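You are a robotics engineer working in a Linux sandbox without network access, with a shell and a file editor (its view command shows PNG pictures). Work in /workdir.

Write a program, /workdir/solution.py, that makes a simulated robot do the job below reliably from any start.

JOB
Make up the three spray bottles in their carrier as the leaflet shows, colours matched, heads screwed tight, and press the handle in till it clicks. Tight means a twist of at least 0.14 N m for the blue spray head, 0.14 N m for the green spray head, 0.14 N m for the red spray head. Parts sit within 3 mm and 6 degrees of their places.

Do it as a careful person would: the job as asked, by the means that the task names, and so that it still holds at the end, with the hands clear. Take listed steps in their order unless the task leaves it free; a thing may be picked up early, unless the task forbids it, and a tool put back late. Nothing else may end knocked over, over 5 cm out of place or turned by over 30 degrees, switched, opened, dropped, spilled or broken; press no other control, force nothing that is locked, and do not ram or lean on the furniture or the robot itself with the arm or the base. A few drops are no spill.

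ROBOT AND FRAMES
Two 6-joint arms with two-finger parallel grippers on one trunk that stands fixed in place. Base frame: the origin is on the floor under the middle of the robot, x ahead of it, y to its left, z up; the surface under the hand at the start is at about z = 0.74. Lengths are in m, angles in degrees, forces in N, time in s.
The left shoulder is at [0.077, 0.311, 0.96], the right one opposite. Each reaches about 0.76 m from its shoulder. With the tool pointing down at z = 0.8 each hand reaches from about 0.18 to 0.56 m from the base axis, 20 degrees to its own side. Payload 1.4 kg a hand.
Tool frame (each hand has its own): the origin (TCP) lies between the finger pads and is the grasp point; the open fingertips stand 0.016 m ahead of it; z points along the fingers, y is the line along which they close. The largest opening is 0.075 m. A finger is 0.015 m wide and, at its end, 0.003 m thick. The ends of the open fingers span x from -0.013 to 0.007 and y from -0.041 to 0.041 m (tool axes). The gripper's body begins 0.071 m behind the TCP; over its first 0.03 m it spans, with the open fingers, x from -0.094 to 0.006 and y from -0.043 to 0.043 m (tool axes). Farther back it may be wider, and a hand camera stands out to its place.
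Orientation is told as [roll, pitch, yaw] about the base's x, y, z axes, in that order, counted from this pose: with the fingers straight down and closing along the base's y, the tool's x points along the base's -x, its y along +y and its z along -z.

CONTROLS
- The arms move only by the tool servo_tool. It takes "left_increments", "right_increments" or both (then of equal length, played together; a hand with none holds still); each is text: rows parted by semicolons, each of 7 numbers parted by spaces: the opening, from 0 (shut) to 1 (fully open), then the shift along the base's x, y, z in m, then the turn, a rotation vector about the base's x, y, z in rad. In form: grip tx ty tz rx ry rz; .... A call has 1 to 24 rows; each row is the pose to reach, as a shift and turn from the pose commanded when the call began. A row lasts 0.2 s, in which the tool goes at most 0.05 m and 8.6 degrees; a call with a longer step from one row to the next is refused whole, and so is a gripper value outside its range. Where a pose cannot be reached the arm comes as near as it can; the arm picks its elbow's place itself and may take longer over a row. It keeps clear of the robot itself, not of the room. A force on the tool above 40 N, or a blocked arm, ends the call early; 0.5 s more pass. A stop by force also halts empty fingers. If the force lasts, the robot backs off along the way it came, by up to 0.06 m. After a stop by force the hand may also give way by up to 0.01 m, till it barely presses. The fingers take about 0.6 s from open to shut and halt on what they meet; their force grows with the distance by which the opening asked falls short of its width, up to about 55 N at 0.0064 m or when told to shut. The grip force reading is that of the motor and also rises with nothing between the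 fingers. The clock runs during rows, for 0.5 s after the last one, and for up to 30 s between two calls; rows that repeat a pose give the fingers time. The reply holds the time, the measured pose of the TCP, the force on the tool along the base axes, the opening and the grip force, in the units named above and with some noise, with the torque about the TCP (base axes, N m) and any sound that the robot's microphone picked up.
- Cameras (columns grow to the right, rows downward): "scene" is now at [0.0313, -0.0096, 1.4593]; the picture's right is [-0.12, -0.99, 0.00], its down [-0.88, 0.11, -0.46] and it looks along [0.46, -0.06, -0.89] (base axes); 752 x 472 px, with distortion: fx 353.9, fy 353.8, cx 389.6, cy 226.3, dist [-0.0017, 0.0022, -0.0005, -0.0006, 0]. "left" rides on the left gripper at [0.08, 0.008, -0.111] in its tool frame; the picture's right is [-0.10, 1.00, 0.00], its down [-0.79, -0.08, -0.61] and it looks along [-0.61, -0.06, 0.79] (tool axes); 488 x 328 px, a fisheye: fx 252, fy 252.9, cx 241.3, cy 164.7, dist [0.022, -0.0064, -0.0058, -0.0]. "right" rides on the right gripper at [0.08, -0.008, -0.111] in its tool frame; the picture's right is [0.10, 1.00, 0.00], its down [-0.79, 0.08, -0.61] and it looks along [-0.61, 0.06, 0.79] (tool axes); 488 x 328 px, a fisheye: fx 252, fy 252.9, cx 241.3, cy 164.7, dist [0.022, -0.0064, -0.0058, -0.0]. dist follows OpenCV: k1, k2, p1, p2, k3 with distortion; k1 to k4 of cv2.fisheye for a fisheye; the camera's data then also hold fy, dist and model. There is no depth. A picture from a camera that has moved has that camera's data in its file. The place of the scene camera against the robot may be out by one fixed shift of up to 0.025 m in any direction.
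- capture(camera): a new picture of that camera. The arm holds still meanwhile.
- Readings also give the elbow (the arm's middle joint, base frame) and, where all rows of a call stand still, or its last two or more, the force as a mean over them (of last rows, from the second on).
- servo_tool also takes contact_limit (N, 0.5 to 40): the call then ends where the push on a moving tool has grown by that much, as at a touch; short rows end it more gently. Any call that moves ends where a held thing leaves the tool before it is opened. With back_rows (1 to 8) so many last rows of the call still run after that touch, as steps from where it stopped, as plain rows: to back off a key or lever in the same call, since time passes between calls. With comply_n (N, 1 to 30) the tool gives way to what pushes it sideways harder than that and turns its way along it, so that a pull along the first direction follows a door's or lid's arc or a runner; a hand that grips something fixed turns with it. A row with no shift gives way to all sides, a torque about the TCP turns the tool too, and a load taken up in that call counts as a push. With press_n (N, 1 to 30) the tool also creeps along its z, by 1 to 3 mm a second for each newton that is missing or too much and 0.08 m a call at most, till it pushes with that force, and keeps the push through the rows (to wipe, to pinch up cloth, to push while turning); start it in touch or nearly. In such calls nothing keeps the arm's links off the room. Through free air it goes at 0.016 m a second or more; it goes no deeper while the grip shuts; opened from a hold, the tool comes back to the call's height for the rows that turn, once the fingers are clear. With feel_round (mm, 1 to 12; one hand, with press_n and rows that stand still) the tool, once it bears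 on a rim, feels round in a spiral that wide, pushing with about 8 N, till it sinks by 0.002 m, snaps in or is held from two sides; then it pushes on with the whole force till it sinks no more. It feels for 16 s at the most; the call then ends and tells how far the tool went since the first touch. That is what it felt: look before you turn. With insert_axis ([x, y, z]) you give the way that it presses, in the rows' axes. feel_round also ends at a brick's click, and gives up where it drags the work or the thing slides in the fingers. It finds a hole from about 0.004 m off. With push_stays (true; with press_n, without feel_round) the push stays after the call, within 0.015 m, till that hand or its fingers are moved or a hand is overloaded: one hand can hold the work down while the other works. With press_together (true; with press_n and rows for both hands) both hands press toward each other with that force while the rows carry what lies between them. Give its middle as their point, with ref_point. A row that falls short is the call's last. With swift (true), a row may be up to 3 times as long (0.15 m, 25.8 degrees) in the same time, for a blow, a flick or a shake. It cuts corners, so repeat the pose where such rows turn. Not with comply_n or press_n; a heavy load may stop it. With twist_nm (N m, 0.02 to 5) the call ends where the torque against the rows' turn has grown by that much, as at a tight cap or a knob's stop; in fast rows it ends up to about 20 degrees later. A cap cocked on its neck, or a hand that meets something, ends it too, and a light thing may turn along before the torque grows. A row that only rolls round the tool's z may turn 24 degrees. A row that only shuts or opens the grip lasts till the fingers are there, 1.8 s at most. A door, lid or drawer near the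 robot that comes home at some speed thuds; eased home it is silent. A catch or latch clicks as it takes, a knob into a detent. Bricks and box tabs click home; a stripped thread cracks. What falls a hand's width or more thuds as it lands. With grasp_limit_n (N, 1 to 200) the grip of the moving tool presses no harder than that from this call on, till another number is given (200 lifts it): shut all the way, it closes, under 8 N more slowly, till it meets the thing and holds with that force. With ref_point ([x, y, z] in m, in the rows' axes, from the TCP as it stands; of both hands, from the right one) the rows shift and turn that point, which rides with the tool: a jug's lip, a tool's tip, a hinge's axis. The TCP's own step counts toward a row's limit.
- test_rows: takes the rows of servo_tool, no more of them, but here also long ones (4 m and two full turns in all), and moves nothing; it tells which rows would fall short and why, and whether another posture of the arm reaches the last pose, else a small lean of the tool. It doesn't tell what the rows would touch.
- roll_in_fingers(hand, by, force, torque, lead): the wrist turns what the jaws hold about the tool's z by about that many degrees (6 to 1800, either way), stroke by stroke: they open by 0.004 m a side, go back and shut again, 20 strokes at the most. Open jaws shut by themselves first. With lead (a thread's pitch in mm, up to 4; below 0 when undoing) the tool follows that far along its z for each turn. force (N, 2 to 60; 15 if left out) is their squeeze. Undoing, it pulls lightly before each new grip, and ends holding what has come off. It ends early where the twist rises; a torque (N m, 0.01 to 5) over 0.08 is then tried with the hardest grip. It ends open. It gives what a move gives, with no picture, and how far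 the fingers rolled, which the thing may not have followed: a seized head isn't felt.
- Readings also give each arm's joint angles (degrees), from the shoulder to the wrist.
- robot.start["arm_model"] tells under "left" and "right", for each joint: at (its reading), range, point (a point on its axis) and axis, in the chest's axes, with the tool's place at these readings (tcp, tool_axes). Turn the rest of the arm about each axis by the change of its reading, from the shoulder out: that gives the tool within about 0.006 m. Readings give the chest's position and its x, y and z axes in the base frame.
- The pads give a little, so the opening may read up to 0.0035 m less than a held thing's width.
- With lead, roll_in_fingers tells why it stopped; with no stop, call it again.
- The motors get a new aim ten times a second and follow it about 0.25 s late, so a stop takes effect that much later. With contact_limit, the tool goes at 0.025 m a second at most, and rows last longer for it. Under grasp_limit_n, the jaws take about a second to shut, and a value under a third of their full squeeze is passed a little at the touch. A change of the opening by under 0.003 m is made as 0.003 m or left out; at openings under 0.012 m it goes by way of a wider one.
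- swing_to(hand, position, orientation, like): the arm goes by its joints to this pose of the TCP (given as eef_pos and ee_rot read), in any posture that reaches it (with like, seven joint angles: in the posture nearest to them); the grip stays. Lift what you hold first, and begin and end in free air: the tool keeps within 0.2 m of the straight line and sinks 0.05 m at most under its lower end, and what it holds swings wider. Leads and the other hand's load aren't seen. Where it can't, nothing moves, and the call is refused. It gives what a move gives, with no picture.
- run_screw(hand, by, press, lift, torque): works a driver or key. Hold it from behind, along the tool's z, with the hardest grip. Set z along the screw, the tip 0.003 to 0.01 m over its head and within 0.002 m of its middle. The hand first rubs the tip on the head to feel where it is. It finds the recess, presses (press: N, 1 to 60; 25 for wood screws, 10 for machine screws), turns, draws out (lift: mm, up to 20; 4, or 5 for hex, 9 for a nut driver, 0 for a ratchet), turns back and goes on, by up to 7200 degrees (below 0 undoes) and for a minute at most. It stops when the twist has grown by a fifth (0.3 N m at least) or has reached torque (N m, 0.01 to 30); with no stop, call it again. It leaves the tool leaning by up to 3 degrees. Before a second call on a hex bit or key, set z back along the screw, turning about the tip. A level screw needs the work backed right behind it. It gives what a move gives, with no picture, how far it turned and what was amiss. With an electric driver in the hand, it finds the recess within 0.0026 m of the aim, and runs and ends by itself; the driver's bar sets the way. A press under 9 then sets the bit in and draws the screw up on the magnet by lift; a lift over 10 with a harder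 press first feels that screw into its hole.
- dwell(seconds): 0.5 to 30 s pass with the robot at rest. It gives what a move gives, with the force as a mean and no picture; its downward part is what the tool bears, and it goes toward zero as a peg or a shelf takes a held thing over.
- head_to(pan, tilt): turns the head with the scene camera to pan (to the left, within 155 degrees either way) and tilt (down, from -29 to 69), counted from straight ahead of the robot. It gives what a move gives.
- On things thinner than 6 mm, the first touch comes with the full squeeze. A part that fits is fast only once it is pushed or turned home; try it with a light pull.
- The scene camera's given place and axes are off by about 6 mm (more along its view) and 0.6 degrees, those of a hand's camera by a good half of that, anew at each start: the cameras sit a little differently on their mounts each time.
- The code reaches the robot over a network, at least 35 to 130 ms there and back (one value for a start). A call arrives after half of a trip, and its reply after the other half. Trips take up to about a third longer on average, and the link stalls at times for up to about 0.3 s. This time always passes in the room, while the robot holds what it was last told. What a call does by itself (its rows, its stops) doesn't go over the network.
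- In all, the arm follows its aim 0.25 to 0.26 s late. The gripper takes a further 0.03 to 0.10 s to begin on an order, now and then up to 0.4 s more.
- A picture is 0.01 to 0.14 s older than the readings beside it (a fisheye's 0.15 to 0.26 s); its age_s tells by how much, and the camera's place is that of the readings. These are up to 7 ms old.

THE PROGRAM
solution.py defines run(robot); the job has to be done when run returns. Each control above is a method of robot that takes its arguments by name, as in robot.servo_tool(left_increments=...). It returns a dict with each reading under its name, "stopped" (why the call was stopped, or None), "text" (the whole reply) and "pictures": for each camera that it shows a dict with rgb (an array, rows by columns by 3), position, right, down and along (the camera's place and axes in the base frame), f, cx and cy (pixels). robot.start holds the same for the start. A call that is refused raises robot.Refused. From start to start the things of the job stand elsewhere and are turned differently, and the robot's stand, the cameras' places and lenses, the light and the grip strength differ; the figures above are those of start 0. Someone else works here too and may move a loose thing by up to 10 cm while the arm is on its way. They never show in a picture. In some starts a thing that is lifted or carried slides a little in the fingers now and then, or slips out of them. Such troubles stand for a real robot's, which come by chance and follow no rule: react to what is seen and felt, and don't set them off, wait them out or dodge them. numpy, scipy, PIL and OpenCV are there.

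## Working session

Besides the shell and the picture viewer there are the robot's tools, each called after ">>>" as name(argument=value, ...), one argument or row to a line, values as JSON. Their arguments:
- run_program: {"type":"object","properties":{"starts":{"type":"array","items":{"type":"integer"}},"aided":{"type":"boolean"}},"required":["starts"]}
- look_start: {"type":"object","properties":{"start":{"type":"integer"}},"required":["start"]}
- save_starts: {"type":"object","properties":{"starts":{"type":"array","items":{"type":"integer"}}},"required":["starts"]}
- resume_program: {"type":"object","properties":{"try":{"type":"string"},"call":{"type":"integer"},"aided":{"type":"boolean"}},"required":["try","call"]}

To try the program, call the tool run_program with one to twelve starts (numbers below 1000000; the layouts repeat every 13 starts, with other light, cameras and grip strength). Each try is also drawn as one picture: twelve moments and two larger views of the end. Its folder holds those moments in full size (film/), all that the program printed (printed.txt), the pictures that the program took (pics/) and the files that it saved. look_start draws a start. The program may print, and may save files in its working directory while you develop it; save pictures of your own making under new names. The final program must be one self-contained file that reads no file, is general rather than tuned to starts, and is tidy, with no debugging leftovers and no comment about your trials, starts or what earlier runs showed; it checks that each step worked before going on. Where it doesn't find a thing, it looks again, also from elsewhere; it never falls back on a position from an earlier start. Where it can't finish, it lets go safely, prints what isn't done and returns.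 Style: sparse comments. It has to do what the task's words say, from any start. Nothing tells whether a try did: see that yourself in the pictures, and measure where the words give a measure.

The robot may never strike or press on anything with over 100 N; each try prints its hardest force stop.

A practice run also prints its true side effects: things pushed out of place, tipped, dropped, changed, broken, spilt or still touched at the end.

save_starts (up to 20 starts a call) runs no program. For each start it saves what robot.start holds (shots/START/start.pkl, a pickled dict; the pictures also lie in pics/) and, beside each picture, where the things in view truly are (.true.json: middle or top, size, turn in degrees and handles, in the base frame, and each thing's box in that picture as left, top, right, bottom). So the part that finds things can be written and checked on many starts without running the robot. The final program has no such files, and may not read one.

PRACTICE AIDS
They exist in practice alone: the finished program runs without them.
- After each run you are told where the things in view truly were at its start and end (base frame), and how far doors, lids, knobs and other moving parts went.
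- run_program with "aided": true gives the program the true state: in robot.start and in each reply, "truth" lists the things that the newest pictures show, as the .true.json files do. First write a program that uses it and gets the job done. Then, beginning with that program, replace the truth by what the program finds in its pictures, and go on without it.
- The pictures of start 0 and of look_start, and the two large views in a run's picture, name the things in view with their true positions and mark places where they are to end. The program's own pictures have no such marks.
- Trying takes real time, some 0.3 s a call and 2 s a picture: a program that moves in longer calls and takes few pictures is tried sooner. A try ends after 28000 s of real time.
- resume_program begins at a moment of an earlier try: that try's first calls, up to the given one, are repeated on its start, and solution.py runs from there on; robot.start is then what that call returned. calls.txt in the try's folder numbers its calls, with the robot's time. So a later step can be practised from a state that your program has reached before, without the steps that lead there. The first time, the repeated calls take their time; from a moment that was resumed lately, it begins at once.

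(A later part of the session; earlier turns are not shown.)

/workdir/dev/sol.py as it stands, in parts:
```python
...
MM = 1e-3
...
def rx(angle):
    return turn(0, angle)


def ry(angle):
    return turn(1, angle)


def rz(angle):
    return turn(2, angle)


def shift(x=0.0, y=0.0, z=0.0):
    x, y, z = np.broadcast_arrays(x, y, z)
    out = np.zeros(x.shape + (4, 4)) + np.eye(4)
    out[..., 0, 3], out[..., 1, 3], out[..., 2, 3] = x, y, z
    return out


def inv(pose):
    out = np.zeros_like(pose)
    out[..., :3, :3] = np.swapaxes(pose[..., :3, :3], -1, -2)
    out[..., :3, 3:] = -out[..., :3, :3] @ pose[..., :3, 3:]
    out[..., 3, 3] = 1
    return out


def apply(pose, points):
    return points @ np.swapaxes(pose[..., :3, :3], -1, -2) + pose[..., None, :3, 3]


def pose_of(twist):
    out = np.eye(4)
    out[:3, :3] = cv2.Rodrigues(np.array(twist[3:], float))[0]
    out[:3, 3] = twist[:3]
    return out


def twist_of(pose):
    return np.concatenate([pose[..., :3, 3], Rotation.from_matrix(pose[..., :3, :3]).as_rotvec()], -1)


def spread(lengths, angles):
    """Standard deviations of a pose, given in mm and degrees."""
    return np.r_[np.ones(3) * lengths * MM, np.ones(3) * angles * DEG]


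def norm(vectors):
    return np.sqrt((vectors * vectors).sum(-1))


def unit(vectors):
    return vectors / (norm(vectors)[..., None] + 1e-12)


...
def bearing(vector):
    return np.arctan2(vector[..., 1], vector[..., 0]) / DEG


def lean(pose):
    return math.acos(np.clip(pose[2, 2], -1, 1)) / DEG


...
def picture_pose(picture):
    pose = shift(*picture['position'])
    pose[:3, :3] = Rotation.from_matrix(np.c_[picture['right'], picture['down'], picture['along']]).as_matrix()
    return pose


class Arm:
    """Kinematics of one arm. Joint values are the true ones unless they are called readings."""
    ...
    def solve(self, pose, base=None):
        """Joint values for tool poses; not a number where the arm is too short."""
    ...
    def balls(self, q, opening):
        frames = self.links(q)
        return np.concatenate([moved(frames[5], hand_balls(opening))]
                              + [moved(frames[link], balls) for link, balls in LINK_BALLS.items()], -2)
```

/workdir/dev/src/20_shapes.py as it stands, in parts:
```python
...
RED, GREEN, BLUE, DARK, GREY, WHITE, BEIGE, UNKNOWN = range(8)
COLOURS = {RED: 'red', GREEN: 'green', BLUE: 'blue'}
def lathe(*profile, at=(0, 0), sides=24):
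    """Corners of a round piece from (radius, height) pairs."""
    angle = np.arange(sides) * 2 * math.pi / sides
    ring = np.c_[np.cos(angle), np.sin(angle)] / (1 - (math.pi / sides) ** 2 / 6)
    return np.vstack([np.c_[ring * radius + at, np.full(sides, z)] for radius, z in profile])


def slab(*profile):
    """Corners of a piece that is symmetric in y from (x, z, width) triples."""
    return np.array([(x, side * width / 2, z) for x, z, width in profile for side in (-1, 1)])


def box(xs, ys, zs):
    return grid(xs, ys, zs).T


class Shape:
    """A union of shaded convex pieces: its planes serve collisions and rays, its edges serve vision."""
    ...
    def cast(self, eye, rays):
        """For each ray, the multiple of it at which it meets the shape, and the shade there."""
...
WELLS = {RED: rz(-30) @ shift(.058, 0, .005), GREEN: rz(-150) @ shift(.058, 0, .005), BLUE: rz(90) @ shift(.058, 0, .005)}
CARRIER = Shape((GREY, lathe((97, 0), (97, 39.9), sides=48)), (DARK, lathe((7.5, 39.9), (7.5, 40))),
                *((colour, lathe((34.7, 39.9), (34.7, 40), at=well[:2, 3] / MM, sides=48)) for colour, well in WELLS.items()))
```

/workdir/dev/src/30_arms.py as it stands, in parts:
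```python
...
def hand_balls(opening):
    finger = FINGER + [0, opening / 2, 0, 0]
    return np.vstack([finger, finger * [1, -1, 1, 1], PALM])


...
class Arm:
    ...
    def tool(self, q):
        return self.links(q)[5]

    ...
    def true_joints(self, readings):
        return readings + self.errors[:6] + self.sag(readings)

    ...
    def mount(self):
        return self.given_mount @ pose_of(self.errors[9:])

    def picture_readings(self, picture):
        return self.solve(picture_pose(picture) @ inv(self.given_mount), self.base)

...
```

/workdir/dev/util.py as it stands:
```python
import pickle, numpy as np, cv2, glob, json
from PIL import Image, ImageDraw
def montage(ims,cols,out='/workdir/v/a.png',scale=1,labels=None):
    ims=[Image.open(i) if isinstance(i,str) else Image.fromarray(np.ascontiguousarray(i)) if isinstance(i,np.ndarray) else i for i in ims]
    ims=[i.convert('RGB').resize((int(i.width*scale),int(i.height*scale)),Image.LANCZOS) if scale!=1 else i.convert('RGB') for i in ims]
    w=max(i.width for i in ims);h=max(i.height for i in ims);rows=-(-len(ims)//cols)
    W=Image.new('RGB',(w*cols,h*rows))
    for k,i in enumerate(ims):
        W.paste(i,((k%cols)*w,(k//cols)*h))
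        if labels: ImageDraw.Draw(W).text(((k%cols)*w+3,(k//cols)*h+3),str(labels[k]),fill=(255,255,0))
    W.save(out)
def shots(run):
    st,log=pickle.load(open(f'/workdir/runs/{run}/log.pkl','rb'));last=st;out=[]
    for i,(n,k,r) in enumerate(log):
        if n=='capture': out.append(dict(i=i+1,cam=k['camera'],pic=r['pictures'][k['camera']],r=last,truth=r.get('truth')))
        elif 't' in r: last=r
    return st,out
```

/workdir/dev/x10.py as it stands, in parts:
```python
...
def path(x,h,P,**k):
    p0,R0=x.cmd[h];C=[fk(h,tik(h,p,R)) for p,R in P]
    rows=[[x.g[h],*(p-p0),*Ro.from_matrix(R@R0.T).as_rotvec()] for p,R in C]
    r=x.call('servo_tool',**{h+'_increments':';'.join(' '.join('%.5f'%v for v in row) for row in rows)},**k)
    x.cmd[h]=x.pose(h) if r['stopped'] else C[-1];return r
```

```bash
cd /workdir/dev/src && cat >> 20_shapes.py <<'EOF'

# The bench's frame lies on the middle of its board; x points to the leaflet.
BOARD_TOP = .749
FIXTURES = {
    'board': [(BEIGE, box((-260, 260), (-390, 390), (-9, 0)))],
    'tube stand': [(WHITE, box((-25, 25), (165, 335), (0, 45)))],
    'handle stand': [(WHITE, box((-50, 40), (-265, -175), (0, 30)))],
    'rack': [(WHITE, box((-185, -115), (-365, -145), (0, 8)))]
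    + [(WHITE, lathe((10.5, 8), (10.5, 20), at=(-150, y), sides=12)) for y in (-330, -255, -180)],
    'leaflet': [(UNKNOWN, slab((68, 0, 420), (165, 266, 420), (175, 266, 420), (200, 0, 420)) + [0, 30, 0])],
    'feeder': [(UNKNOWN, box((-5, 130), (435, 565), (-9, 70)))]}
BENCH = Shape(*(piece for pieces in FIXTURES.values() for piece in pieces), step=6)
SURROUNDINGS = {
    'table': box((-1000, 1000), (-1500, 1500), (-200, -9)),
    'wall': box((350, 900), (-1500, 1500), (-9, 900)),
    'left clutter': box((-250, 200), (620, 1500), (-9, 60)),
    'right clutter': box((-250, 200), (-1500, -620), (-9, 60)),
    'left leaflet': slab((60, 0, 800), (160, 300, 800), (300, 300, 800), (300, 0, 800)) + [0, 1080, 0],
    'right leaflet': slab((60, 0, 800), (160, 300, 800), (300, 300, 800), (300, 0, 800)) - [0, 1080, 0]}
TUBE_PLACES = [shift(0, y, .005) for y in (.19, .25, .31)]
HANDLE_PLACE = shift(-.005, -.22, .005) @ rz(90)
TRUNK = Shape((UNKNOWN, lathe((50, 700), (50, 1550), sides=8)), (UNKNOWN, box((-200, 130), (-400, 400), (700, 890))), step=500)


class Thing:
    def __init__(self, name, kind, shape, colour=None, pose=None):
        self.name, self.kind, self.shape, self.colour, self.pose = name, kind, shape, colour, pose
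        self.placed = False

    @property
    def centre(self):
        return apply(self.pose, self.shape.centre)[0]
EOF
cat > 40_vision.py <<'EOF'


# ---------------------------------------------------------------- vision

LIGHT, YELLOW = 3, 4
CHANNELS = np.array([[1, -.5, -.5], [-.5, 1, -.5], [-.5, -.5, 1], [.3, .4, .3], [.7, .3, -1]], np.float32)
HAND_VIEW_NOISE, SCENE_VIEW_NOISE = spread(.5, .12), spread(2.5, .3)


def contrast(inside, outside):
    """The channel that tells two shades apart, and its sign (0 if it may go either way)."""
    if inside in COLOURS or outside in COLOURS:
        return (inside, 1) if inside in COLOURS else (outside, -1)
    if min(inside, outside) <= GREY:
        return LIGHT, -1 if inside < outside else 1
    if BEIGE in (inside, outside):
        return YELLOW, 1 if inside == BEIGE else -1
    return LIGHT, 0


CONTRAST = np.array([[contrast(a, b) for b in range(8)] for a in range(8)])


class View:
    """A picture, the pose of its camera, and what of the robot stands in it."""

    def __init__(self, picture, pose, noise, balls):
        self.picture, self.pose, self.noise = picture, pose, noise
        self.rgb = np.ascontiguousarray(picture['rgb'])
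        self.height, self.width = self.rgb.shape[:2]
        self.focal = np.array([picture['f'], picture.get('fy', picture['f'])])
        self.middle = np.array([picture['cx'], picture['cy']])
        self.fisheye = picture.get('model') == 'fisheye'
        self.dist = np.array(picture.get('dist', np.zeros(5)), float)
        self.level = max(40.0, np.percentile(self.rgb[::8, ::8, 1], 80))
        self.soft = self.soft_masks()
        self.robot = np.full((self.height, self.width), 9, np.float32)
        local = apply(inv(pose), balls[:, :3])
        depth = norm(local)
        pixels = self.project(local)
        for i in np.argsort(-depth):
            if local[i, 2] > balls[i, 3] * .8 and depth[i] > .045 and abs(pixels[i]).max() < 3000:
                radius = self.focal[0] * (balls[i, 3] + .002) / (depth[i] if self.fisheye else local[i, 2])
                cv2.circle(self.robot, tuple(map(int, pixels[i].round())), int(radius * 1.1 + 1), float(depth[i]), -1)

    def soft_masks(self):
        """Per channel, a picture in which a clear step of that channel is one of 100."""
        image = cv2.GaussianBlur(self.rgb.astype(np.float32), (0, 0), .6)
        bright = image[::6, ::6].reshape(-1, 3)
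        bright = bright[(bright.min(1) > .6 * bright.max(1)) & (bright[:, 1] > .6 * self.level)]
        if len(bright) > 50:
            image *= (np.median(bright / bright[:, 1:2], 0) / [1.04, 1, .93]) ** -.7
        r, g, b = cv2.split(image + .06 * self.level)
        masks = [np.clip(((r - g - abs(g - b)) / r - .17) / .17, 0, 1), np.clip(((g - np.maximum(r, b)) / g - .08) / .13, 0, 1),
                 np.clip(((b - np.maximum(r, g)) / b - .11) / .15, 0, 1), np.log((r + g + b) / 3 / self.level) / .35,
                 np.clip((r - b) / r, -.05, .32) / .1]
        return (np.stack(masks) * 100).astype(np.int16)

    def project(self, local):
        k = self.dist
        if self.fisheye:
            radius = np.hypot(local[:, 0], local[:, 1]) + 1e-12
            angle = np.arctan2(radius, local[:, 2])
            s = np.minimum(angle, 1.3) ** 2
            flat = local[:, :2] * (angle * (1 + s * (k[0] + s * (k[1] + s * (k[2] + s * k[3])))) / radius)[:, None]
        else:
            flat = local[:, :2] / np.maximum(local[:, 2:], 1e-3)
            s = np.minimum((flat * flat).sum(1), 3)[:, None]
            flat = flat * (1 + s * (k[0] + s * (k[1] + s * k[4])) + 2 * (flat @ k[[3, 2]])[:, None]) + s * k[[3, 2]]
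        return flat * self.focal + self.middle

    def pixels(self, points):
        return self.project(apply(inv(self.pose), points))

    def ray(self, pixel):
        flat = (pixel - self.middle) / self.focal
        for _ in range(4):
            angle = norm(flat) + 1e-12
            local = np.r_[flat * math.sin(angle) / angle, math.cos(angle)] if self.fisheye else np.r_[flat, 1]
            flat = flat + (pixel - self.project(local[None])[0]) / self.focal
        return self.pose[:3, :3] @ unit(local)

    def shows(self, pixels, depth, border=3):
        inside = ((pixels > border) & (pixels < [self.width - border - 1, self.height - border - 1])).all(1)
        u, v = np.where(inside[:, None], pixels, 0).round().astype(int).T
        return inside & (self.robot[v, u] > depth + .004)


def first_hits(eye, rays, scene):
    """Where each ray first meets one of the (shape, pose) pairs, and the shade there."""
    reach, shade = np.full(len(rays), np.inf), np.full(len(rays), UNKNOWN)
    ways = unit(rays)
    for shape, pose in scene:
        to_centre = pose[:3, :3] @ shape.centre + pose[:3, 3] - eye
        near = np.flatnonzero(to_centre @ to_centre - np.maximum(ways @ to_centre, 0) ** 2 < shape.radius ** 2)
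        if len(near):
            hit, tone = shape.cast((eye - pose[:3, 3]) @ pose[:3, :3], rays[near] @ pose[:3, :3])
            shade[near] = np.where(hit < reach[near], tone, shade[near])
            reach[near] = np.minimum(hit, reach[near])
    return reach, shade


class Outline:
    """Samples along the edges that a posed shape should show in a view."""

    def __init__(self, view, shape, pose, others, camera=None):
        camera = view.pose if camera is None else camera
        eye = camera[:3, 3]
        sight = shape.points - (eye - pose[:3, 3]) @ pose[:3, :3]
        on = np.flatnonzero((shape.face_a * sight).sum(1) * (shape.face_b * sight).sum(1) < 0)
        out = np.cross(shape.along[on], unit(sight[on]))
        length = norm(out)
        out = unit(out) * np.sign((out * (shape.face_a[on] + shape.face_b[on])).sum(1))[:, None] @ pose[:3, :3].T
        points, shade = apply(pose, shape.points[on]), shape.edge_shades[on]
        depth = norm(points - eye)
        rays = points + out * .0008 - eye
        reach, behind = first_hits(eye, rays, [(shape, pose)])
        own = np.flatnonzero(((reach - 1) * depth > -.002) & (behind != shade))
        points, out, shade, depth, length = points[own], out[own], shade[own], depth[own], length[own]
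        other_reach, other = first_hits(eye, rays[own], others)
        behind = np.where(other_reach < reach[own], other, behind[own])
        to_camera = inv(camera)
        pixels = view.project(apply(to_camera, points))
        step = (view.project(apply(to_camera, points + out * MM)) - pixels) / MM
        scale = norm(step) + 1e-9
        weight = np.minimum(length * scale / 2, 1.5) * np.where(shade == WHITE, .5, 1)
        seen = view.shows(pixels, depth) & ((other_reach - 1) * depth > -.008) & (behind != shade)
        self.total = weight.sum() + 1e-9
        self.points, self.out, self.pixels, self.scale = points[seen], out[seen], pixels[seen], scale[seen]
        self.normal, self.weight = step[seen] / self.scale[:, None], weight[seen]
        self.channel, self.sign = CONTRAST[shade[seen], behind[seen]].T
        self.view, self.share = view, self.weight.sum() / self.total

    def match(self, radius=0.0):
        """How well the edges stand in the picture (0 to 1) at the best pixel shift within radius (m)."""
        if len(self.weight) < 6:
            return 0.0, np.zeros(2)
        view, scale = self.view, np.median(self.scale)
        pitch = max(1.0, radius * scale / 11)
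        span = np.arange(-int(radius * scale / pitch), int(radius * scale / pitch) + 1) * pitch
        shifts = np.stack(np.meshgrid(span, span), -1).reshape(-1, 2).round()
        shifts = shifts[norm(shifts) <= radius * scale + 1]
        some = slice(None, None, 1 + len(self.weight) // 90 if radius else 1)
        gap = self.normal[some] * max(1.5, .0015 * scale, pitch * .8)
        offsets = (shifts @ [1, view.width]).astype(int)[:, None] + self.channel[some] * view.width * view.height
        inner, outer = (view.soft.take(((self.pixels[some] + side * gap).round() @ [1, view.width]).astype(int) + offsets,
                                       mode='clip') for side in (-1, 1))
        step = np.where(self.sign[some] == 0, 2 * abs(inner - outer), self.sign[some] * (inner - outer))
        scores = np.clip(step / 100, -.5, 1) @ self.weight[some] / self.weight[some].sum()
        best = np.argmax(scores - .02 * norm(shifts) / (radius * scale + 1))
        return scores[best] * self.share / (.25 + .75 * self.share), shifts[best]

    def search(self, window, offset):
        """Distance (px) along each normal to the edge in the picture, and how clear that edge is (0 to 1)."""
        span = np.arange(-window - 1, window + 1.01, .5)
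        where = ((self.pixels + offset)[:, None] + self.normal[:, None] * span[:, None]).astype(np.float32)
        colours = cv2.remap(self.view.rgb, where, None, cv2.INTER_LINEAR, borderMode=cv2.BORDER_REPLICATE)
        profile = (colours @ CHANNELS[self.channel][:, :, None])[..., 0]
        drop = profile[:, :-2] - profile[:, 2:]
        drop = np.where(self.sign[:, None] == 0, abs(drop), drop * self.sign[:, None]) / self.view.level
        rows = np.arange(len(drop))
        peak = 1 + (drop[:, 1:-1] * (1 - .5 * (span[2:-2] / window) ** 2)).argmax(1)
        height = drop[rows, peak]
        around = np.clip(peak[:, None] + np.arange(-3, 4), 0, drop.shape[1] - 1)
        mass = np.maximum(drop[rows[:, None], around] - .5 * height[:, None], 0) + 1e-9
        distance = (span[1:-1][around] * mass).sum(1) / mass.sum(1)
        return distance + self.normal @ offset, np.clip((height - .012) / .06, 0, 1)


class Guess:
    """A pose with its uncertainty, stated in the axes of an anchor frame."""

    def __init__(self, thing, pose, sigma, anchor=None):
        self.thing, self.start, self.sigma = thing, pose, sigma
        self.anchor = shift(*pose[:3, 3]) if anchor is None else anchor
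        self.pose, self.covariance, self.score, self.support = pose, np.diag(sigma ** 2), 0.0, 0.0


def lever(outline, frame):
    out = outline.out @ frame[:3, :3]
    return np.c_[out, np.cross(apply(inv(frame), outline.points), out)] * outline.scale[:, None]


def fit(guesses, views, things, radius=0.0, windows=(5, 4, 3, 2.5, 2, 2), wanted=None):
    """Moves the guesses till their outlines lie on the edges in the views; radius (m) is for a first coarse shift."""
    fixed = [(t.shape, t.pose) for t in things if t.pose is not None and all(t is not g.thing for g in guesses)]
    sigma = np.concatenate([g.sigma for g in guesses] + [np.r_[view.noise, .25] for view in views])
    state = np.zeros(len(sigma))
    pairs = [(i, j) for i, j in product(range(len(guesses)), range(len(views)))
             if wanted is None or wanted(guesses[i].thing, views[j])]

    def outlines():
        for i, j in pairs:
            first = 6 * len(guesses) + 7 * j
            camera = views[j].pose @ pose_of(state[first:first + 6])
            others = fixed + [(g.thing.shape, g.pose) for g in guesses if g is not guesses[i]]
            outline = Outline(views[j], guesses[i].thing.shape, guesses[i].pose, others, camera)
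            if len(outline.weight) > 5:
                yield guesses[i], outline, camera, np.r_[6 * i:6 * i + 6, first:first + 7]

    normal = np.diag(sigma ** -2.0)
    for count, window in enumerate(windows):
        blocks = []
        for guess, outline, camera, index in outlines():
            offset = outline.match(radius)[1] if radius and not count else np.zeros(2)
            distance, clear = outline.search(window, offset)
            frame = guess.pose @ inv(guess.start) @ guess.anchor
            jacobian = np.c_[lever(outline, frame), -lever(outline, camera), np.ones(len(clear))]
            blocks.append((index, jacobian, distance - state[index[-1]], clear * outline.weight, offset.any()))
        step = np.zeros(len(sigma))
        for rounds, tolerance in enumerate((window, window / 2.5, window / 4)):
            normal, gradient = np.diag(sigma ** -2.0), -state / sigma ** 2
            for index, jacobian, distance, weight, shifted in blocks:
                miss = (distance - jacobian @ step[index]) * (rounds > 0 or not shifted)
                weighted = jacobian.T * (weight / (1 + (miss / tolerance) ** 2) ** 2 / (.35 * window) ** 2)
                normal[np.ix_(index, index)] += weighted @ jacobian
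                gradient[index] += weighted @ distance
            step = np.linalg.solve(normal, gradient)
        state += step
        for i, guess in enumerate(guesses):
            guess.pose = guess.anchor @ pose_of(state[6 * i:6 * i + 6]) @ inv(guess.anchor) @ guess.start
    covariance = np.linalg.inv(normal)
    for i, guess in enumerate(guesses):
        guess.covariance, guess.score, guess.support = covariance[6 * i:6 * i + 6, 6 * i:6 * i + 6], 0.0, 0.0
    for guess, outline, _, _ in outlines():
        weight = outline.weight.sum()
        guess.score += (outline.match()[0] - guess.score) * weight / (guess.support + weight)
        guess.support += weight
    return guesses


def blobs(view, colour):
    """Middle and radius (px) of each patch of a colour."""
    mask = cv2.morphologyEx((view.soft[colour] > 50).astype(np.uint8), cv2.MORPH_CLOSE, np.ones((3, 3), np.uint8))
    _, _, stats, middles = cv2.connectedComponentsWithStats(mask)
    return [(middle, max(stat[2:4]) / 2, stat[4]) for stat, middle in zip(stats[1:], middles[1:]) if stat[4] >= 10]


def on_level(view, pixel, height):
    ray, eye = view.ray(pixel), view.pose[:3, 3]
    return eye + ray * (height - eye[2]) / min(ray[2], -.02)


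YAWS = np.arange(0, 360, 15)
# For each kind: resting poses over the board, the middle of its coloured part, and the leeway in them.
RESTS = {
    'ring': ([np.eye(4)], (0, 0, .0055), spread((20, 20, 3), (9, 9, 1))),
    'bottle': ([np.eye(4), *(shift(z=.022) @ rz(YAWS) @ ry(90))], (0, 0, .048), spread((20, 20, 4), (1.5, 1.5, 10))),
    'head': ([*(shift(z=.008) @ rz(YAWS)), *(shift(z=.019) @ rz(YAWS) @ rx(97)), *(shift(z=.019) @ rz(YAWS) @ rx(-97))],
             (0, 0, .036), spread((20, 20, 5), (8, 8, 12)))}


def detect(thing, view, things, allowed, keep=3):
    """Guesses, best first, of where a loose coloured part rests in a view."""
    rests, middle, sigma = RESTS[thing.kind]
    others = [(t.shape, t.pose) for t in things if t.pose is not None and t is not thing]
    eye, found = view.pose[:3, 3], []
    for pixel, size, area in blobs(view, thing.colour):
        place = on_level(view, pixel, BOARD_TOP + .02)
        metres = norm(place - eye) / view.focal[0]
        if not allowed(place) or not 6e-5 < area * metres ** 2 < .02:
            continue
        radius = .012 + abs(size * metres - (.02 if thing.kind == 'ring' else .036))
        for rest in rests:
            spot = apply(rest, np.array(middle))[0]
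            pose = shift(*(on_level(view, pixel, BOARD_TOP + spot[2]) - spot)) @ rest
            score, offset = Outline(view, thing.shape, pose, others).match(radius)
            place = on_level(view, pixel + offset, BOARD_TOP + spot[2])
            if score > .15 and allowed(place):
                found.append((score, shift(*(place - spot)) @ rest, shift(*place)))
    found.sort(key=lambda item: -item[0])
    guesses = [fit([Guess(thing, pose, sigma, anchor)], [view], things)[0] for _, pose, anchor in found[:keep]]
    return sorted(guesses, key=lambda guess: -guess.score)


def detect_carrier(carrier, view, things):
    """The carrier, found by its three coloured rims."""
    eye, top = view.pose[:3, 3], BOARD_TOP + .04
    rims = []
    for colour in COLOURS:
        places = [(on_level(view, pixel, top), size) for pixel, size, _ in blobs(view, colour)]
        rims.append([place[:2] for place, size in places if .016 < size * norm(place - eye) / view.focal[0] < .07])
    model = np.array([complex(*WELLS[colour][:2, 3]) for colour in COLOURS])
    found = []
    for a, b in ((0, 1), (1, 2), (2, 0)):
        for first, second in product(rims[a], rims[b]):
            turned = complex(*(second - first)) / (model[b] - model[a])
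            if abs(abs(turned) - 1) < .3:
                middle = complex(*(first + second)) / 2 - turned * (model[a] + model[b]) / 2
                scaled = eye + (np.array([middle.real, middle.imag, top]) - eye) / abs(turned) ** .5
                pose = shift(*scaled) @ rz(np.angle(turned, deg=True)) @ shift(z=-.04)
                found.append((Outline(view, CARRIER, pose, []).match(.012)[0], pose))
    found.sort(key=lambda item: -item[0])
    guesses = [fit([Guess(carrier, pose, spread(30, (5, 5, 10)))], [view], things, .012, (9, 7, 5, 4, 3, 2, 2))[0]
               for _, pose in found[:3]]
    return max(guesses, key=lambda guess: guess.score, default=None)


def detect_bench(view, carrier):
    """The bench's frame, found by the outlines of its board and stands."""
    bench, found = Thing('bench', 'fixture', BENCH), []
    for yaw in range(-60, 61, 3):
        pose = shift(*carrier.pose[:2, 3], BOARD_TOP) @ rz(yaw) @ shift(.11)
        score, offset = Outline(view, BENCH, pose, [(CARRIER, carrier.pose)]).match(.11)
        middle = pose[:3, 3]
        found.append((score, shift(*(on_level(view, view.pixels(middle[None])[0] + offset, BOARD_TOP) - middle)) @ pose))
    found.sort(key=lambda item: -item[0])
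    guesses = [fit([Guess(bench, pose, spread((30, 30, 2), (.3, .3, 5)))], [view], [carrier], 0, (12, 10, 8, 6, 4, 3, 2))[0]
               for _, pose in found[:5]]
    return max(guesses, key=lambda guess: guess.score)
EOF
cd /workdir && cat > dev/build.sh <<'EOF'
#!/bin/bash
cd /workdir && cat dev/src/[0-9]*.py > dev/sol.py
EOF
chmod +x dev/build.sh && dev/build.sh && cat > dev/dv.py <<'EOF'
import sys,time,pickle,json;sys.path.insert(0,'/workdir/dev')
from sol import *
from util import montage,shots
np.set_printoptions(precision=3,suppress=True,linewidth=170)
def tpose(t):
    n=t['name'];c=np.array(t['centre']);h=t['size'][2]/2
    if 'carrier' in n: return shift(*c)@rz(t['yaw'])@shift(z=-.02)
    if t['tilt']<2 and 'head' in n: return shift(*c)@rz(t['yaw']+180)@shift(-.009,0,-h)
    if t['tilt']<2: return shift(*c)@rz(t['yaw'])@shift(z=-h)
    return None
def draw(view,items,others=(),zoom=2,crop=None,edges=False):
    im=cv2.resize(view.rgb,None,fx=zoom,fy=zoom,interpolation=cv2.INTER_CUBIC);P=[]
    for shape,pose in items:
        o=Outline(view,shape,pose,[x for x in list(items)+list(others) if x[1] is not pose]);P+=list(o.pixels)
        for p,c in zip(o.pixels,o.channel): cv2.circle(im,tuple(((p+.5)*zoom*8-4).astype(int).tolist()),8,[(0,255,255),(255,0,255),(255,255,0),(255,128,0),(0,0,255)][c],-1,cv2.LINE_AA,3)
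    if crop and len(P):
        c=((np.min(P,0)+np.max(P,0))/2*zoom).astype(int);im=cv2.getRectSubPix(im,(crop,crop),tuple(map(float,c)))
    return im
EOF
cat > dev/t1.py <<'EOF'
from dv import *
ims=[]
for s in range(13):
    st=pickle.load(open(f'shots/{s}/start.pkl','rb'));T={t['name']:t for c in ('scene','left','right') for t in json.load(open(f'shots/{s}/pics/000_{c}.true.json'))['things']}
    arms=[Arm(h,st) for h in ('left','right')];pic=st['pictures']['scene'];t0=time.time()
    v=View(pic,picture_pose(pic),SCENE_VIEW_NOISE,np.vstack([a.balls(a.q,.075) for a in arms]))
    car=Thing('carrier','carrier',CARRIER);g=detect_carrier(car,v,[])
    if g is None: print(s,'none');continue
    tp=tpose(T['bottle carrier']);print(s,'car %.2f'%g.score,twist_of(inv(tp)@g.pose)*np.r_[[1e3]*3,[57.3]*3],end=' ')
    car.pose=g.pose
    level=shift(*g.pose[:2,3],BOARD_TOP)@rz(bearing(g.pose[:3,0]));g=fit([Guess(car,level,spread((30,30,20),(.01,.01,5)))],[v],[],.015)[0]
    d=tp[:3,3]-g.pose[:3,3];v.pose=shift(*d)@v.pose;car.pose=shift(*d)@g.pose
    b=detect_bench(v,car);print('bench %.2f'%b.score,(b.pose@HANDLE_PLACE)[:2,3]-T['carrying handle']['centre'][:2],round(bearing(b.pose[:3,0]),1),'%.1fs'%(time.time()-t0))
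    things=[car]+[Thing(n,'fixture',Shape(*p),pose=b.pose) for n,p in FIXTURES.items()]
    def allowed(p): x,y,_=apply(inv(b.pose),p)[0];return -.33<x<.2 and abs(y)<.58
    for kind,mk,nm in (('bottle',bottle_shape,'spray bottle'),('head',head_shape,'spray head'),('ring',ring_shape,'neck ring')):
        for c in COLOURS:
            t=Thing(COLOURS[c]+' '+nm,kind,mk(c),c);t0=time.time();G=detect(t,v,things,allowed)
            if G:
                t.pose=G[0].pose;e=norm(t.centre-T[t.name]['centre'])*1e3 if t.name in T else -1
                print('  %s%s %.2f/%.0f e%.0f t%.0f'%(COLOURS[c][0],kind[0],G[0].score,G[0].support,e,lean(t.pose)),end='|')
                if G[0].score>.4: things.append(t)
            else: print('  %s%s --'%(COLOURS[c][0],kind[0]),end='|')
    print()
    ims.append(draw(v,[(t.shape,t.pose) for t in things],zoom=1.5)[40:580,100:1100])
montage(ims[:6],2,'v/a.png');montage(ims[6:],2,'v/b.png')
EOF
cd /workdir && OMP_NUM_THREADS=1 python dev/t1.py
```

```text
0 car 0.89 [ 14.053 -22.161   2.62    0.08    0.124  -0.152] bench 0.79 [-0.003  0.002] 0.3 0.3s
  rb 0.59/77 e2 t2|  gb 0.73/93 e5 t2|  bb 0.68/83 e3 t2|  rh 0.79/66 e5 t98|  gh 0.71/67 e2 t101|  bh 0.66/54 e10 t101|  rr 0.99/56 e2 t7|  gr 0.74/22 e267 t2|  br 0.97/49 e4 t18|
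1 car 0.90 [ 10.271 -20.258   2.513  -0.292   0.96   -0.018] bench 0.79 [-0.005  0.003] -0.6 0.3s
  rb 0.51/72 e2 t2|  gb 0.65/84 e4 t2|  bb 0.60/84 e3 t1|  rh 0.79/63 e10 t96|  gh 0.73/51 e2 t98|  bh 0.65/56 e10 t91|  rr 0.97/49 e3 t2|  gr 1.00/52 e2 t4|  br 0.89/45 e3 t20|
2 car 0.90 [ -0.191 -19.107  -9.875  -0.702   0.258   0.362] bench 0.83 [ 0.001 -0.   ] 1.0 0.3s
  rb 0.54/94 e3 t2|  gb 0.61/91 e5 t1|  bb 0.61/118 e6 t2|  rh 0.65/89 e5 t106|  gh 0.88/63 e3 t1|  bh 0.70/73 e6 t106|  rr 0.94/51 e8 t14|  gr 0.99/64 e5 t9|  br 0.98/65 e6 t7|
3 car 0.92 [-12.41    6.213  -7.591   0.693  -0.602  -0.024] bench 0.89 [-0.004 -0.001] 0.2 0.3s
  rb 0.61/63 e14 t91|  gb 0.86/64 e11 t92|  bb 0.60/70 e5 t1|  rh 0.79/57 e3 t99|  gh 0.71/50 e6 t98|  bh 0.72/66 e9 t96|  rr 0.95/39 e5 t6|  gr 0.70/16 e523 t9|  br 0.94/36 e6 t6|
4 car 0.54 [  3.024 -19.329 -19.384  -2.298  -0.244  -1.248] bench 0.67 [-0.016 -0.004] 44.0 0.3s
  rb 0.64/94 e2 t1|  gb 0.69/104 e9 t1|  bb 0.50/94 e4 t0|  rh 0.37/9 e452 t2|  gh 0.61/29 e283 t7|  bh 0.17/5 e130 t97|  rr 0.95/51 e7 t10|  gr 0.70/20 e3 t4|  br 0.93/51 e10 t10|
5 car 0.86 [11.195 32.526 -9.316  0.507 -1.289 -0.399] bench 0.80 [-0.003  0.   ] -0.1 0.3s
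  rb 0.00/0 e728 t90|  gb 0.63/102 e1 t1|  bb 0.62/90 e6 t2|  rh 0.67/40 e12 t103|  gh 0.14/9 e412 t1|  bh 0.71/67 e5 t100|  rr 0.99/61 e2 t8|  gr 0.98/61 e1 t9|  br 0.99/63 e2 t7|
6 car 0.82 [ 10.248 -25.891   6.237   0.057   0.475   0.125] bench 0.77 [-0.003 -0.003] -1.5 0.3s
  rb 0.60/86 e8 t2|  gb 0.82/90 e8 t92|  bb 0.60/95 e4 t2|  rh 0.43/9 e318 t2|  gh 0.77/73 e3 t109|  bh 0.68/63 e5 t106|  rr 0.99/62 e4 t9|  gr 0.98/60 e4 t9|  br 0.99/64 e4 t8|
7 car 0.83 [16.998 -4.047  5.304 -1.293 -0.304 -0.487] bench 0.69 [-0.003 -0.001] -0.1 0.3s
  rb 0.47/73 e8 t1|  gb 0.56/87 e30 t90|  bb 0.58/66 e6 t2|  rh 0.00/0 e13 t97|  gh 0.70/62 e12 t100|  bh 0.74/83 e5 t100|  rr 0.96/67 e5 t12|  gr 0.98/63 e4 t9|  br 0.16/5 e576 t0|
8 car 0.90 [-11.291  16.051  -1.869  -0.717  -0.265  -0.448] bench 0.80 [-0.008  0.001] -0.2 0.3s
  rb 0.60/93 e1 t1|  gb 0.73/104 e3 t2|  bb 0.55/89 e2 t1|  rh 0.67/45 e7 t111|  gh 0.78/46 e5 t103|  bh 0.00/0 e665 t0|  rr 0.97/66 e3 t9|  gr 0.99/62 e2 t10|  br 0.98/66 e4 t7|
9 car 0.77 [-22.437  24.044  -8.386  -0.1     0.624   0.293] bench 0.55 [-0.011 -0.001] 45.2 0.3s
  rb 0.51/73 e2 t2|  gb 0.62/75 e5 t1|  bb 0.74/80 e8 t2|  rh 0.56/20 e423 t1|  gh 0.33/6 e549 t0|  bh 0.31/19 e-1 t1|  rr 0.69/16 e2 t2|  gr 1.00/46 e3 t5|  br 0.99/50 e6 t6|
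10 car 0.87 [24.522  8.109  3.365 -0.154 -0.031 -0.588] bench 0.82 [-0.01   0.005] -2.2 0.3s
  rb 0.57/80 e2 t2|  gb 0.63/91 e5 t2|  bb 0.50/91 e5 t2|  rh 0.77/58 e10 t99|  gh 0.62/72 e14 t95|  bh 0.80/66 e8 t107|  rr 1.00/56 e1 t6|  gr 1.00/59 e3 t8|  br 0.54/46 e5 t2|
11 car 0.19 [-192.227  -47.892    1.601   -9.031   10.077  107.222] bench 0.36 [-0.067  0.022] -0.0 0.2s
  rb 0.39/79 e650 t90|  gb 0.44/41 e443 t90|  bb 0.45/16 e105 t0|  rh 0.77/69 e209 t98|  gh 0.33/16 e61 t3|  bh 0.32/7 e548 t1|  rr 0.13/2 e-1 t0|  gr 0.30/4 e291 t0|  br 0.00/0 e190 t0|
12 car 0.69 [ 8.817 25.28   2.384 -0.384 -1.597 -0.438] bench 0.71 [-0.012 -0.002] 0.0 0.3s
  rb 0.58/94 e1 t2|  gb 0.76/99 e6 t2|  bb 0.60/83 e3 t2|  rh 0.23/5 e333 t1|  gh 0.72/67 e5 t99|  bh 0.72/74 e8 t102|  rr --|  gr 0.95/56 e3 t10|  br 0.99/58 e4 t7|
```

View /workdir/v/a.png

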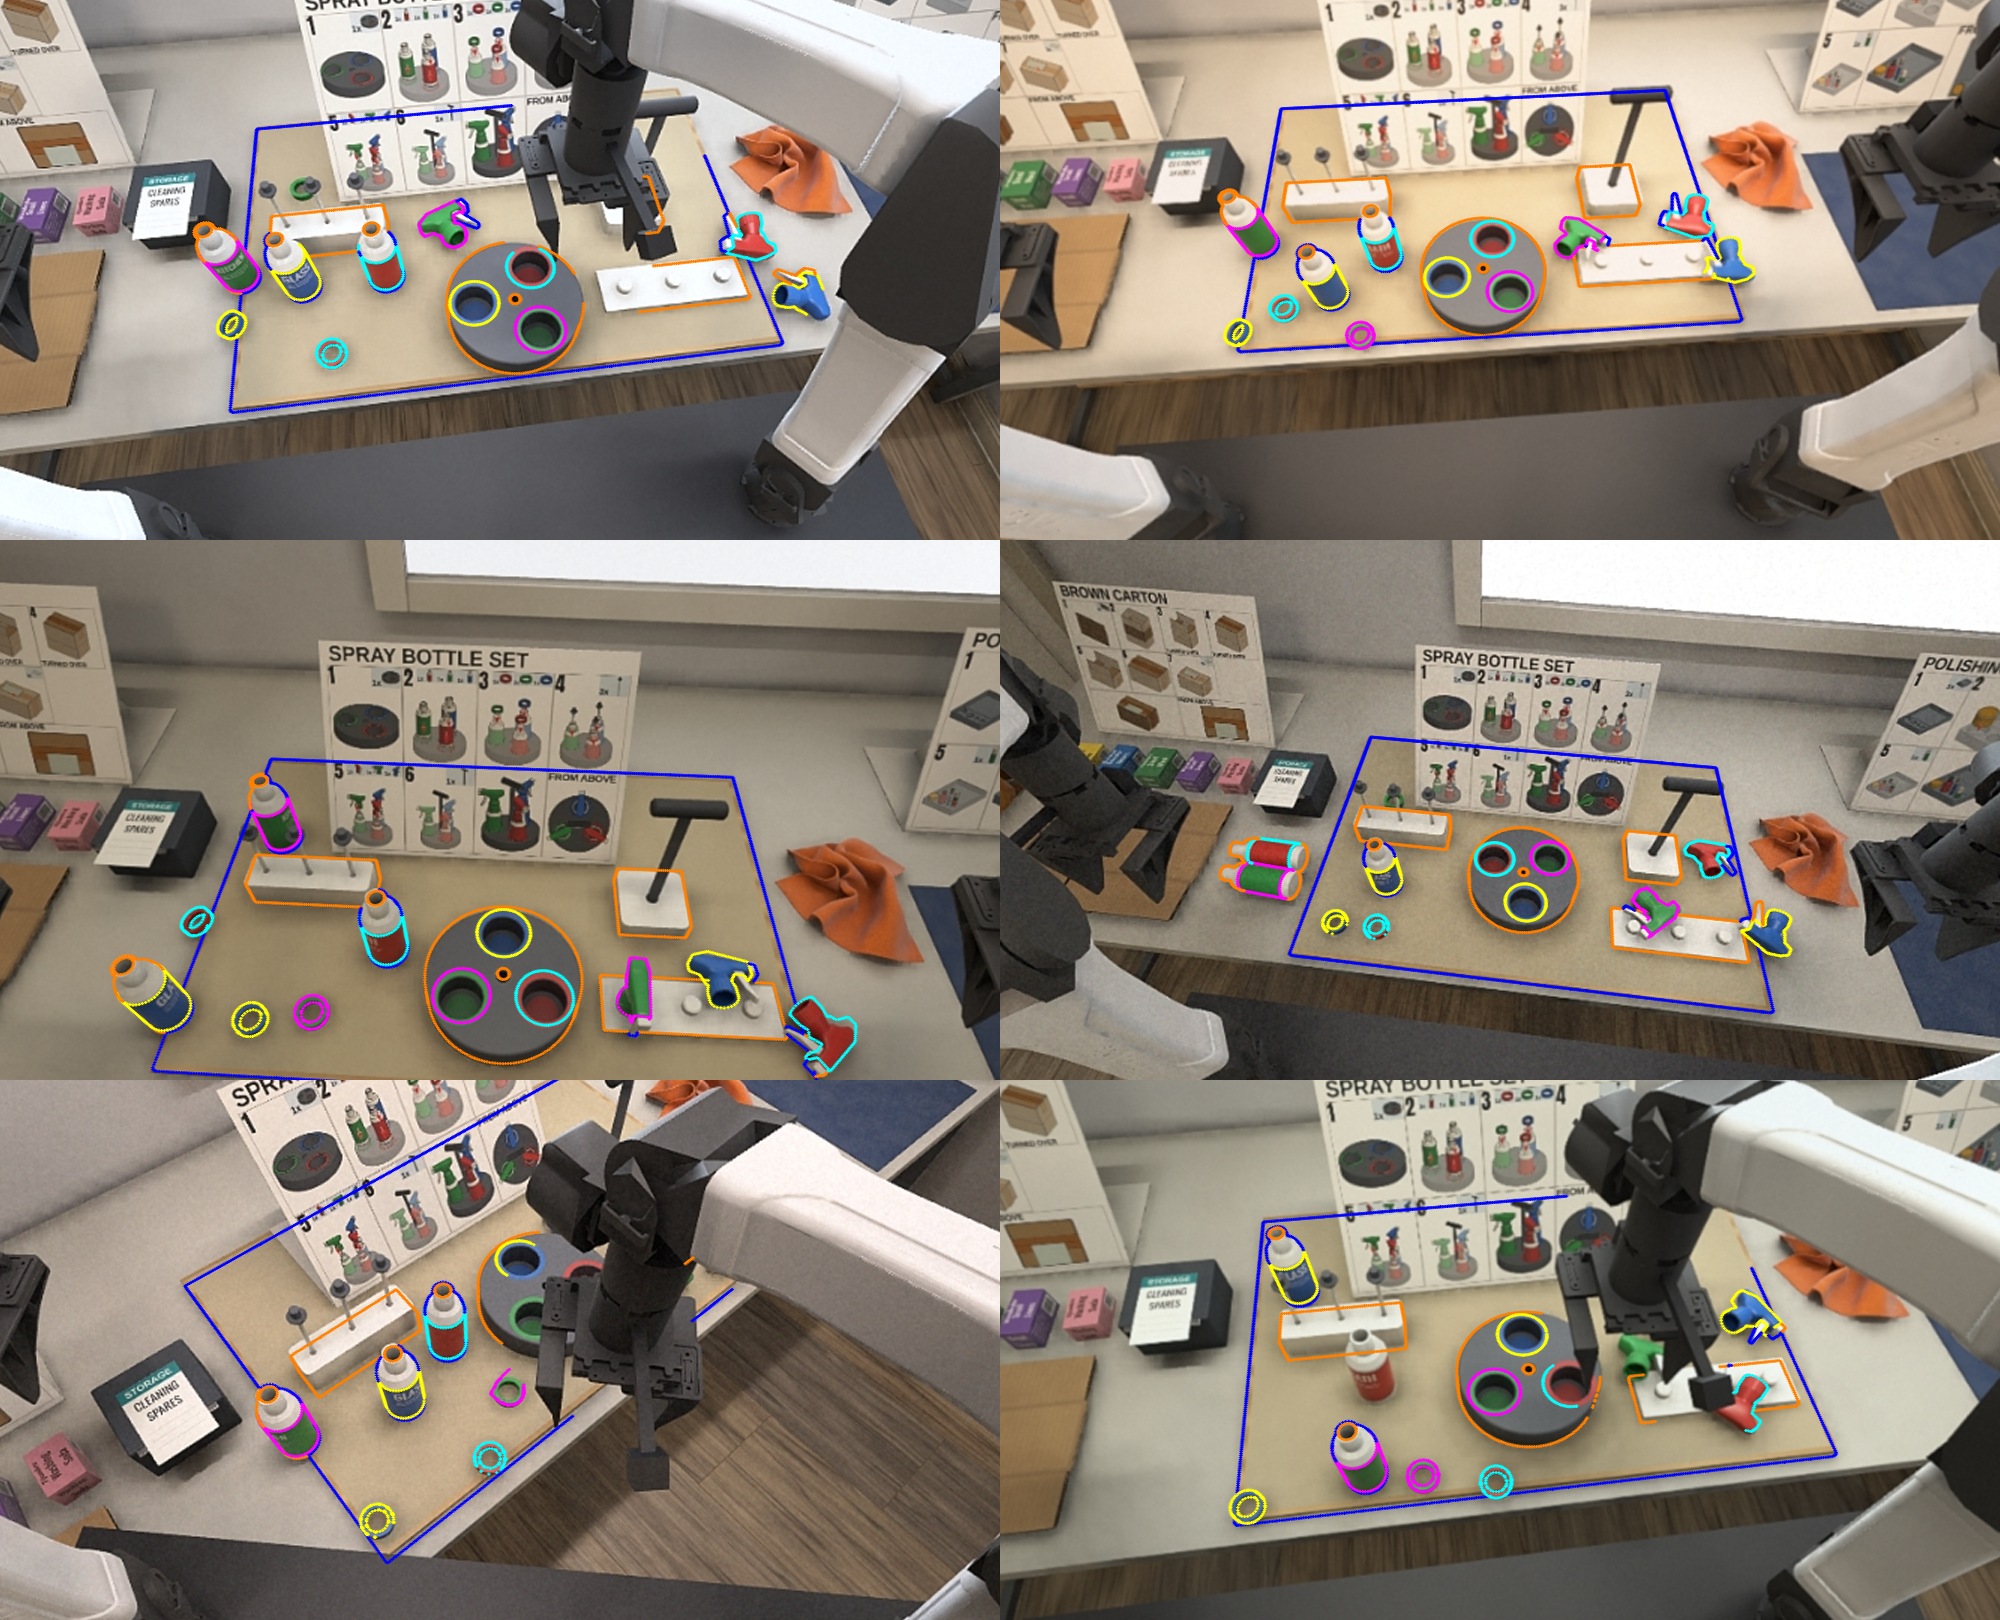

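```bash
cd /workdir && cat >> dev/src/40_vision.py <<'EOF'


def calibrate(sightings, carrier_pose):
    """Fits the arms' errors and the carrier's pose to (arm, readings, camera pose, guess) sightings of the carrier."""
    arms = list({arm: None for arm, *_ in sightings})
    data = [(arm, readings + arm.sag(readings), inv(camera) @ guess.pose, np.linalg.cholesky(np.linalg.inv(guess.covariance)).T)
            for arm, readings, camera, guess in sightings]

    def adopt(x):
        for i, arm in enumerate(arms):
            arm.errors = x[3 + 15 * i:18 + 15 * i] * Arm.ERRORS
        return carrier_pose @ shift(*x[:2] * .02) @ rz(x[2] * 2)

    def misses(x):
        pose = adopt(x)
        return np.array([root @ twist_of(inv(arm.tool(q + arm.errors[:6]) @ arm.mount @ seen) @ pose)
                         for arm, q, seen, root in data])

    x = np.zeros(3 + 15 * len(arms))
    for tolerance in (300, 60, 20, 8, 5, 5):
        miss = misses(x)
        weight = (1 / np.hypot(1, norm(miss) / tolerance)).repeat(6)
        jacobian = np.array([(misses(x + step) - miss).ravel() * 1e3 * weight for step in np.eye(len(x)) * 1e-3])
        x -= np.linalg.solve(jacobian @ jacobian.T + np.eye(len(x)), jacobian @ (miss.ravel() * weight) + x)
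    return norm(misses(x)), adopt(x)
EOF
python - <<'EOF'
s=open('/workdir/dev/src/40_vision.py').read()
s=s.replace("""    guesses = [fit([Guess(carrier, pose, spread(30, (5, 5, 10)))], [view], things, .012, (9, 7, 5, 4, 3, 2, 2))[0]
               for _, pose in found[:3]]
    return max(guesses, key=lambda guess: guess.score, default=None)""","""    guesses = [fit([Guess(carrier, pose, spread(30, (5, 5, 10)), pose)], [view], things, .012, (9, 7, 5, 4, 3, 2, 2))[0]
               for _, pose in found[:2]]
    return max(guesses, key=lambda guess: guess.score, default=None)""")
open('/workdir/dev/src/40_vision.py','w').write(s)
EOF
dev/build.sh; cat > dev/t2.py <<'EOF'
from dv import *
rng=np.random.default_rng(0)
for run in sys.argv[1:]:
    st,S=shots(run);arms={h:Arm(h,st) for h in ('left','right')};car=Thing('carrier','carrier',CARRIER);SI=[];t0=time.time();sc=[]
    tp=[tpose(t) for s in S for t in s['truth'] if 'carrier' in t['name']][0]
    for s in S:
        if s['cam']=='scene' or s['r'][s['cam']+'_opening']<.07: continue
        a=arms[s['cam']];rd=a.picture_readings(s['pic']);q=a.true_joints(rd);v=View(s['pic'],a.tool(q)@a.mount,HAND_VIEW_NOISE,a.balls(q,.075))
        g=detect_carrier(car,v,[]);sc.append(g.score if g else 0)
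        if g and g.score>.55: SI.append((a,rd,v.pose,g))
    print(run,np.round(np.sort(sc)[::6],2),len(SI),'%.1fs'%(time.time()-t0));t0=time.time()
    m,cp=calibrate(SI,tp);print('miss',np.percentile(m,[10,50,90]),'%.1fs'%(time.time()-t0),twist_of(inv(tp)@cp))
    for a in arms.values(): print(a.side,a.errors/np.r_[[1]*6,[MM]*6,[DEG]*3])
    print(np.sqrt(np.diag(SI[5][3].covariance))/spread(1,1))
    pickle.dump(({h:a.errors for h,a in arms.items()},cp),open(f'dev/err_{run}.pkl','wb'))
    ref={h:(inv(cp)@a.tool(np.array([a.true_joints(x[1]) for x in SI if x[0] is a])),a.mount) for h,a in arms.items()}
    for n in (6,10,14):
        E=[]
        for k in range(4):
            sub=[x for a in arms.values() for L in [[y for y in SI if y[0] is a]] for x in [L[i] for i in rng.permutation(len(L))[:n]]]
            m,c2=calibrate(sub,tp)
            for h,a in arms.items():
                T=inv(c2)@a.tool(np.array([a.true_joints(x[1]) for x in SI if x[0] is a]));e=twist_of(inv(ref[h][0])@T)/spread(1,1);ec=twist_of(inv(ref[h][0]@ref[h][1])@T@a.mount)/spread(1,1)
                E.append(np.sqrt((np.c_[e,ec[:,:3]]**2).mean(0)))
        print(n,np.mean(E,0),np.max(E))
EOF
OMP_NUM_THREADS=1 python dev/t2.py 004_start2 004_start3 004_start1
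```

```text
004_start2 [0.05 0.8  0.82 0.83 0.84 0.84 0.85 0.86 0.87 0.88 0.88 0.88 0.89 0.9  0.91] 88 4.4s
miss [2.259 3.257 4.87 ] 2.2s [-0.001  0.003  0.     0.     0.    -0.004]
left [-0.251  0.259 -0.342  1.719 -0.399 -2.028  6.677  1.807 -0.19  -4.08   1.077 -6.508 -0.324 -0.018  0.115]
right [-0.228 -0.058 -0.538 -1.627 -0.293  1.862 -9.564 -2.73  -1.746 -0.151 -4.454 -2.575 -0.21  -0.028  0.005]
[1.127 1.103 1.027 0.286 0.358 0.238]
6 [1.269 1.087 1.61  0.191 0.198 0.124 1.398 1.646 1.022] 3.070214668315049
10 [0.495 0.522 0.724 0.079 0.083 0.067 0.748 0.927 0.535] 1.7109444897614607
14 [0.605 0.579 1.007 0.088 0.096 0.064 0.841 0.968 0.479] 1.9917138183484018
004_start3 [0.13 0.77 0.8  0.83 0.84 0.84 0.85 0.85 0.86 0.87 0.87 0.88 0.89 0.9  0.91] 88 4.1s
miss [1.85  2.726 4.264] 2.1s [ 0.001  0.008  0.     0.     0.    -0.009]
left [ 0.674 -0.121 -0.013  2.683  2.362 -1.913  2.487 -1.14  -0.535 -0.699  1.016 -1.484 -0.662 -0.012  0.029]
right [ 0.683 -0.633  0.326  4.363  3.006 -1.403  5.578  1.719 -3.89   3.671  1.252  1.632 -0.038  0.003 -0.112]
[0.927 0.925 0.767 0.248 0.253 0.175]
6 [0.843 0.885 1.319 0.177 0.218 0.075 1.246 1.691 0.792] 3.188406030713228
10 [0.487 0.489 0.626 0.099 0.099 0.061 0.679 0.758 0.451] 1.3901034547515128
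14 [0.408 0.38  0.652 0.09  0.094 0.053 0.581 0.562 0.37 ] 2.176995026862138
004_start1 [0.25 0.79 0.81 0.82 0.82 0.83 0.84 0.85 0.85 0.85 0.86 0.88 0.89 0.91 0.92] 88 4.5s
miss [2.218 3.751 5.321] 2.2s [0.002 0.    0.    0.    0.    0.001]
left [ 0.552 -0.579  0.617 -0.979  2.909  3.156 -1.597 -0.016  1.329 -2.489  0.957  1.272 -0.189  0.168  0.169]
right [  0.547  -0.211  -0.591   0.751   2.453   1.494  -0.092  -0.511  -2.515  -2.664  -0.24  -13.799   0.063  -0.196  -0.056]
[0.98  0.98  0.886 0.239 0.241 0.194]
6 [1.062 1.002 2.213 0.169 0.17  0.097 1.334 1.289 0.795] 3.413097540791351
10 [0.908 0.804 0.987 0.165 0.197 0.084 1.227 1.278 0.764] 2.210695570399337
14 [0.637 0.698 1.169 0.113 0.128 0.088 0.829 0.917 0.464] 2.145406840180901
```

```bash
cd /workdir && cat > dev/t3.py <<'EOF'
from dv import *
ims=[]
for run in ('004_start2','004_start3','004_start1'):
    st,S=shots(run);E,cp=pickle.load(open(f'dev/err_{run}.pkl','rb'))
    for h in ('left','right'):
        a=Arm(h,st);a.errors=E[h];SS=[s for s in S if s['cam']==h and s['r'][h+'_opening']>.07]
        med=np.percentile([s['pic']['rgb'] for s in SS[::2]],75,axis=0).astype(np.uint8)
        v=View(SS[0]['pic'],a.mount,HAND_VIEW_NOISE,hand_balls(.075));im=cv2.resize(med,None,fx=2,fy=2,interpolation=cv2.INTER_CUBIC)
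        B=hand_balls(.075);px=v.pixels(B[:,:3]);d=norm(B[:,:3]-a.mount[:3,3])
        for p,r,dd in zip(px,B[:,3],d):
            if dd>.05 and abs(p).max()<2000: cv2.circle(im,tuple((p*2+.5).astype(int).tolist()),int(2*252*r/dd),(255,255,0),1)
        ims.append(im[160:560])
montage(ims,2)
EOF
OMP_NUM_THREADS=1 python dev/t3.py
```

```text
(no output)
```

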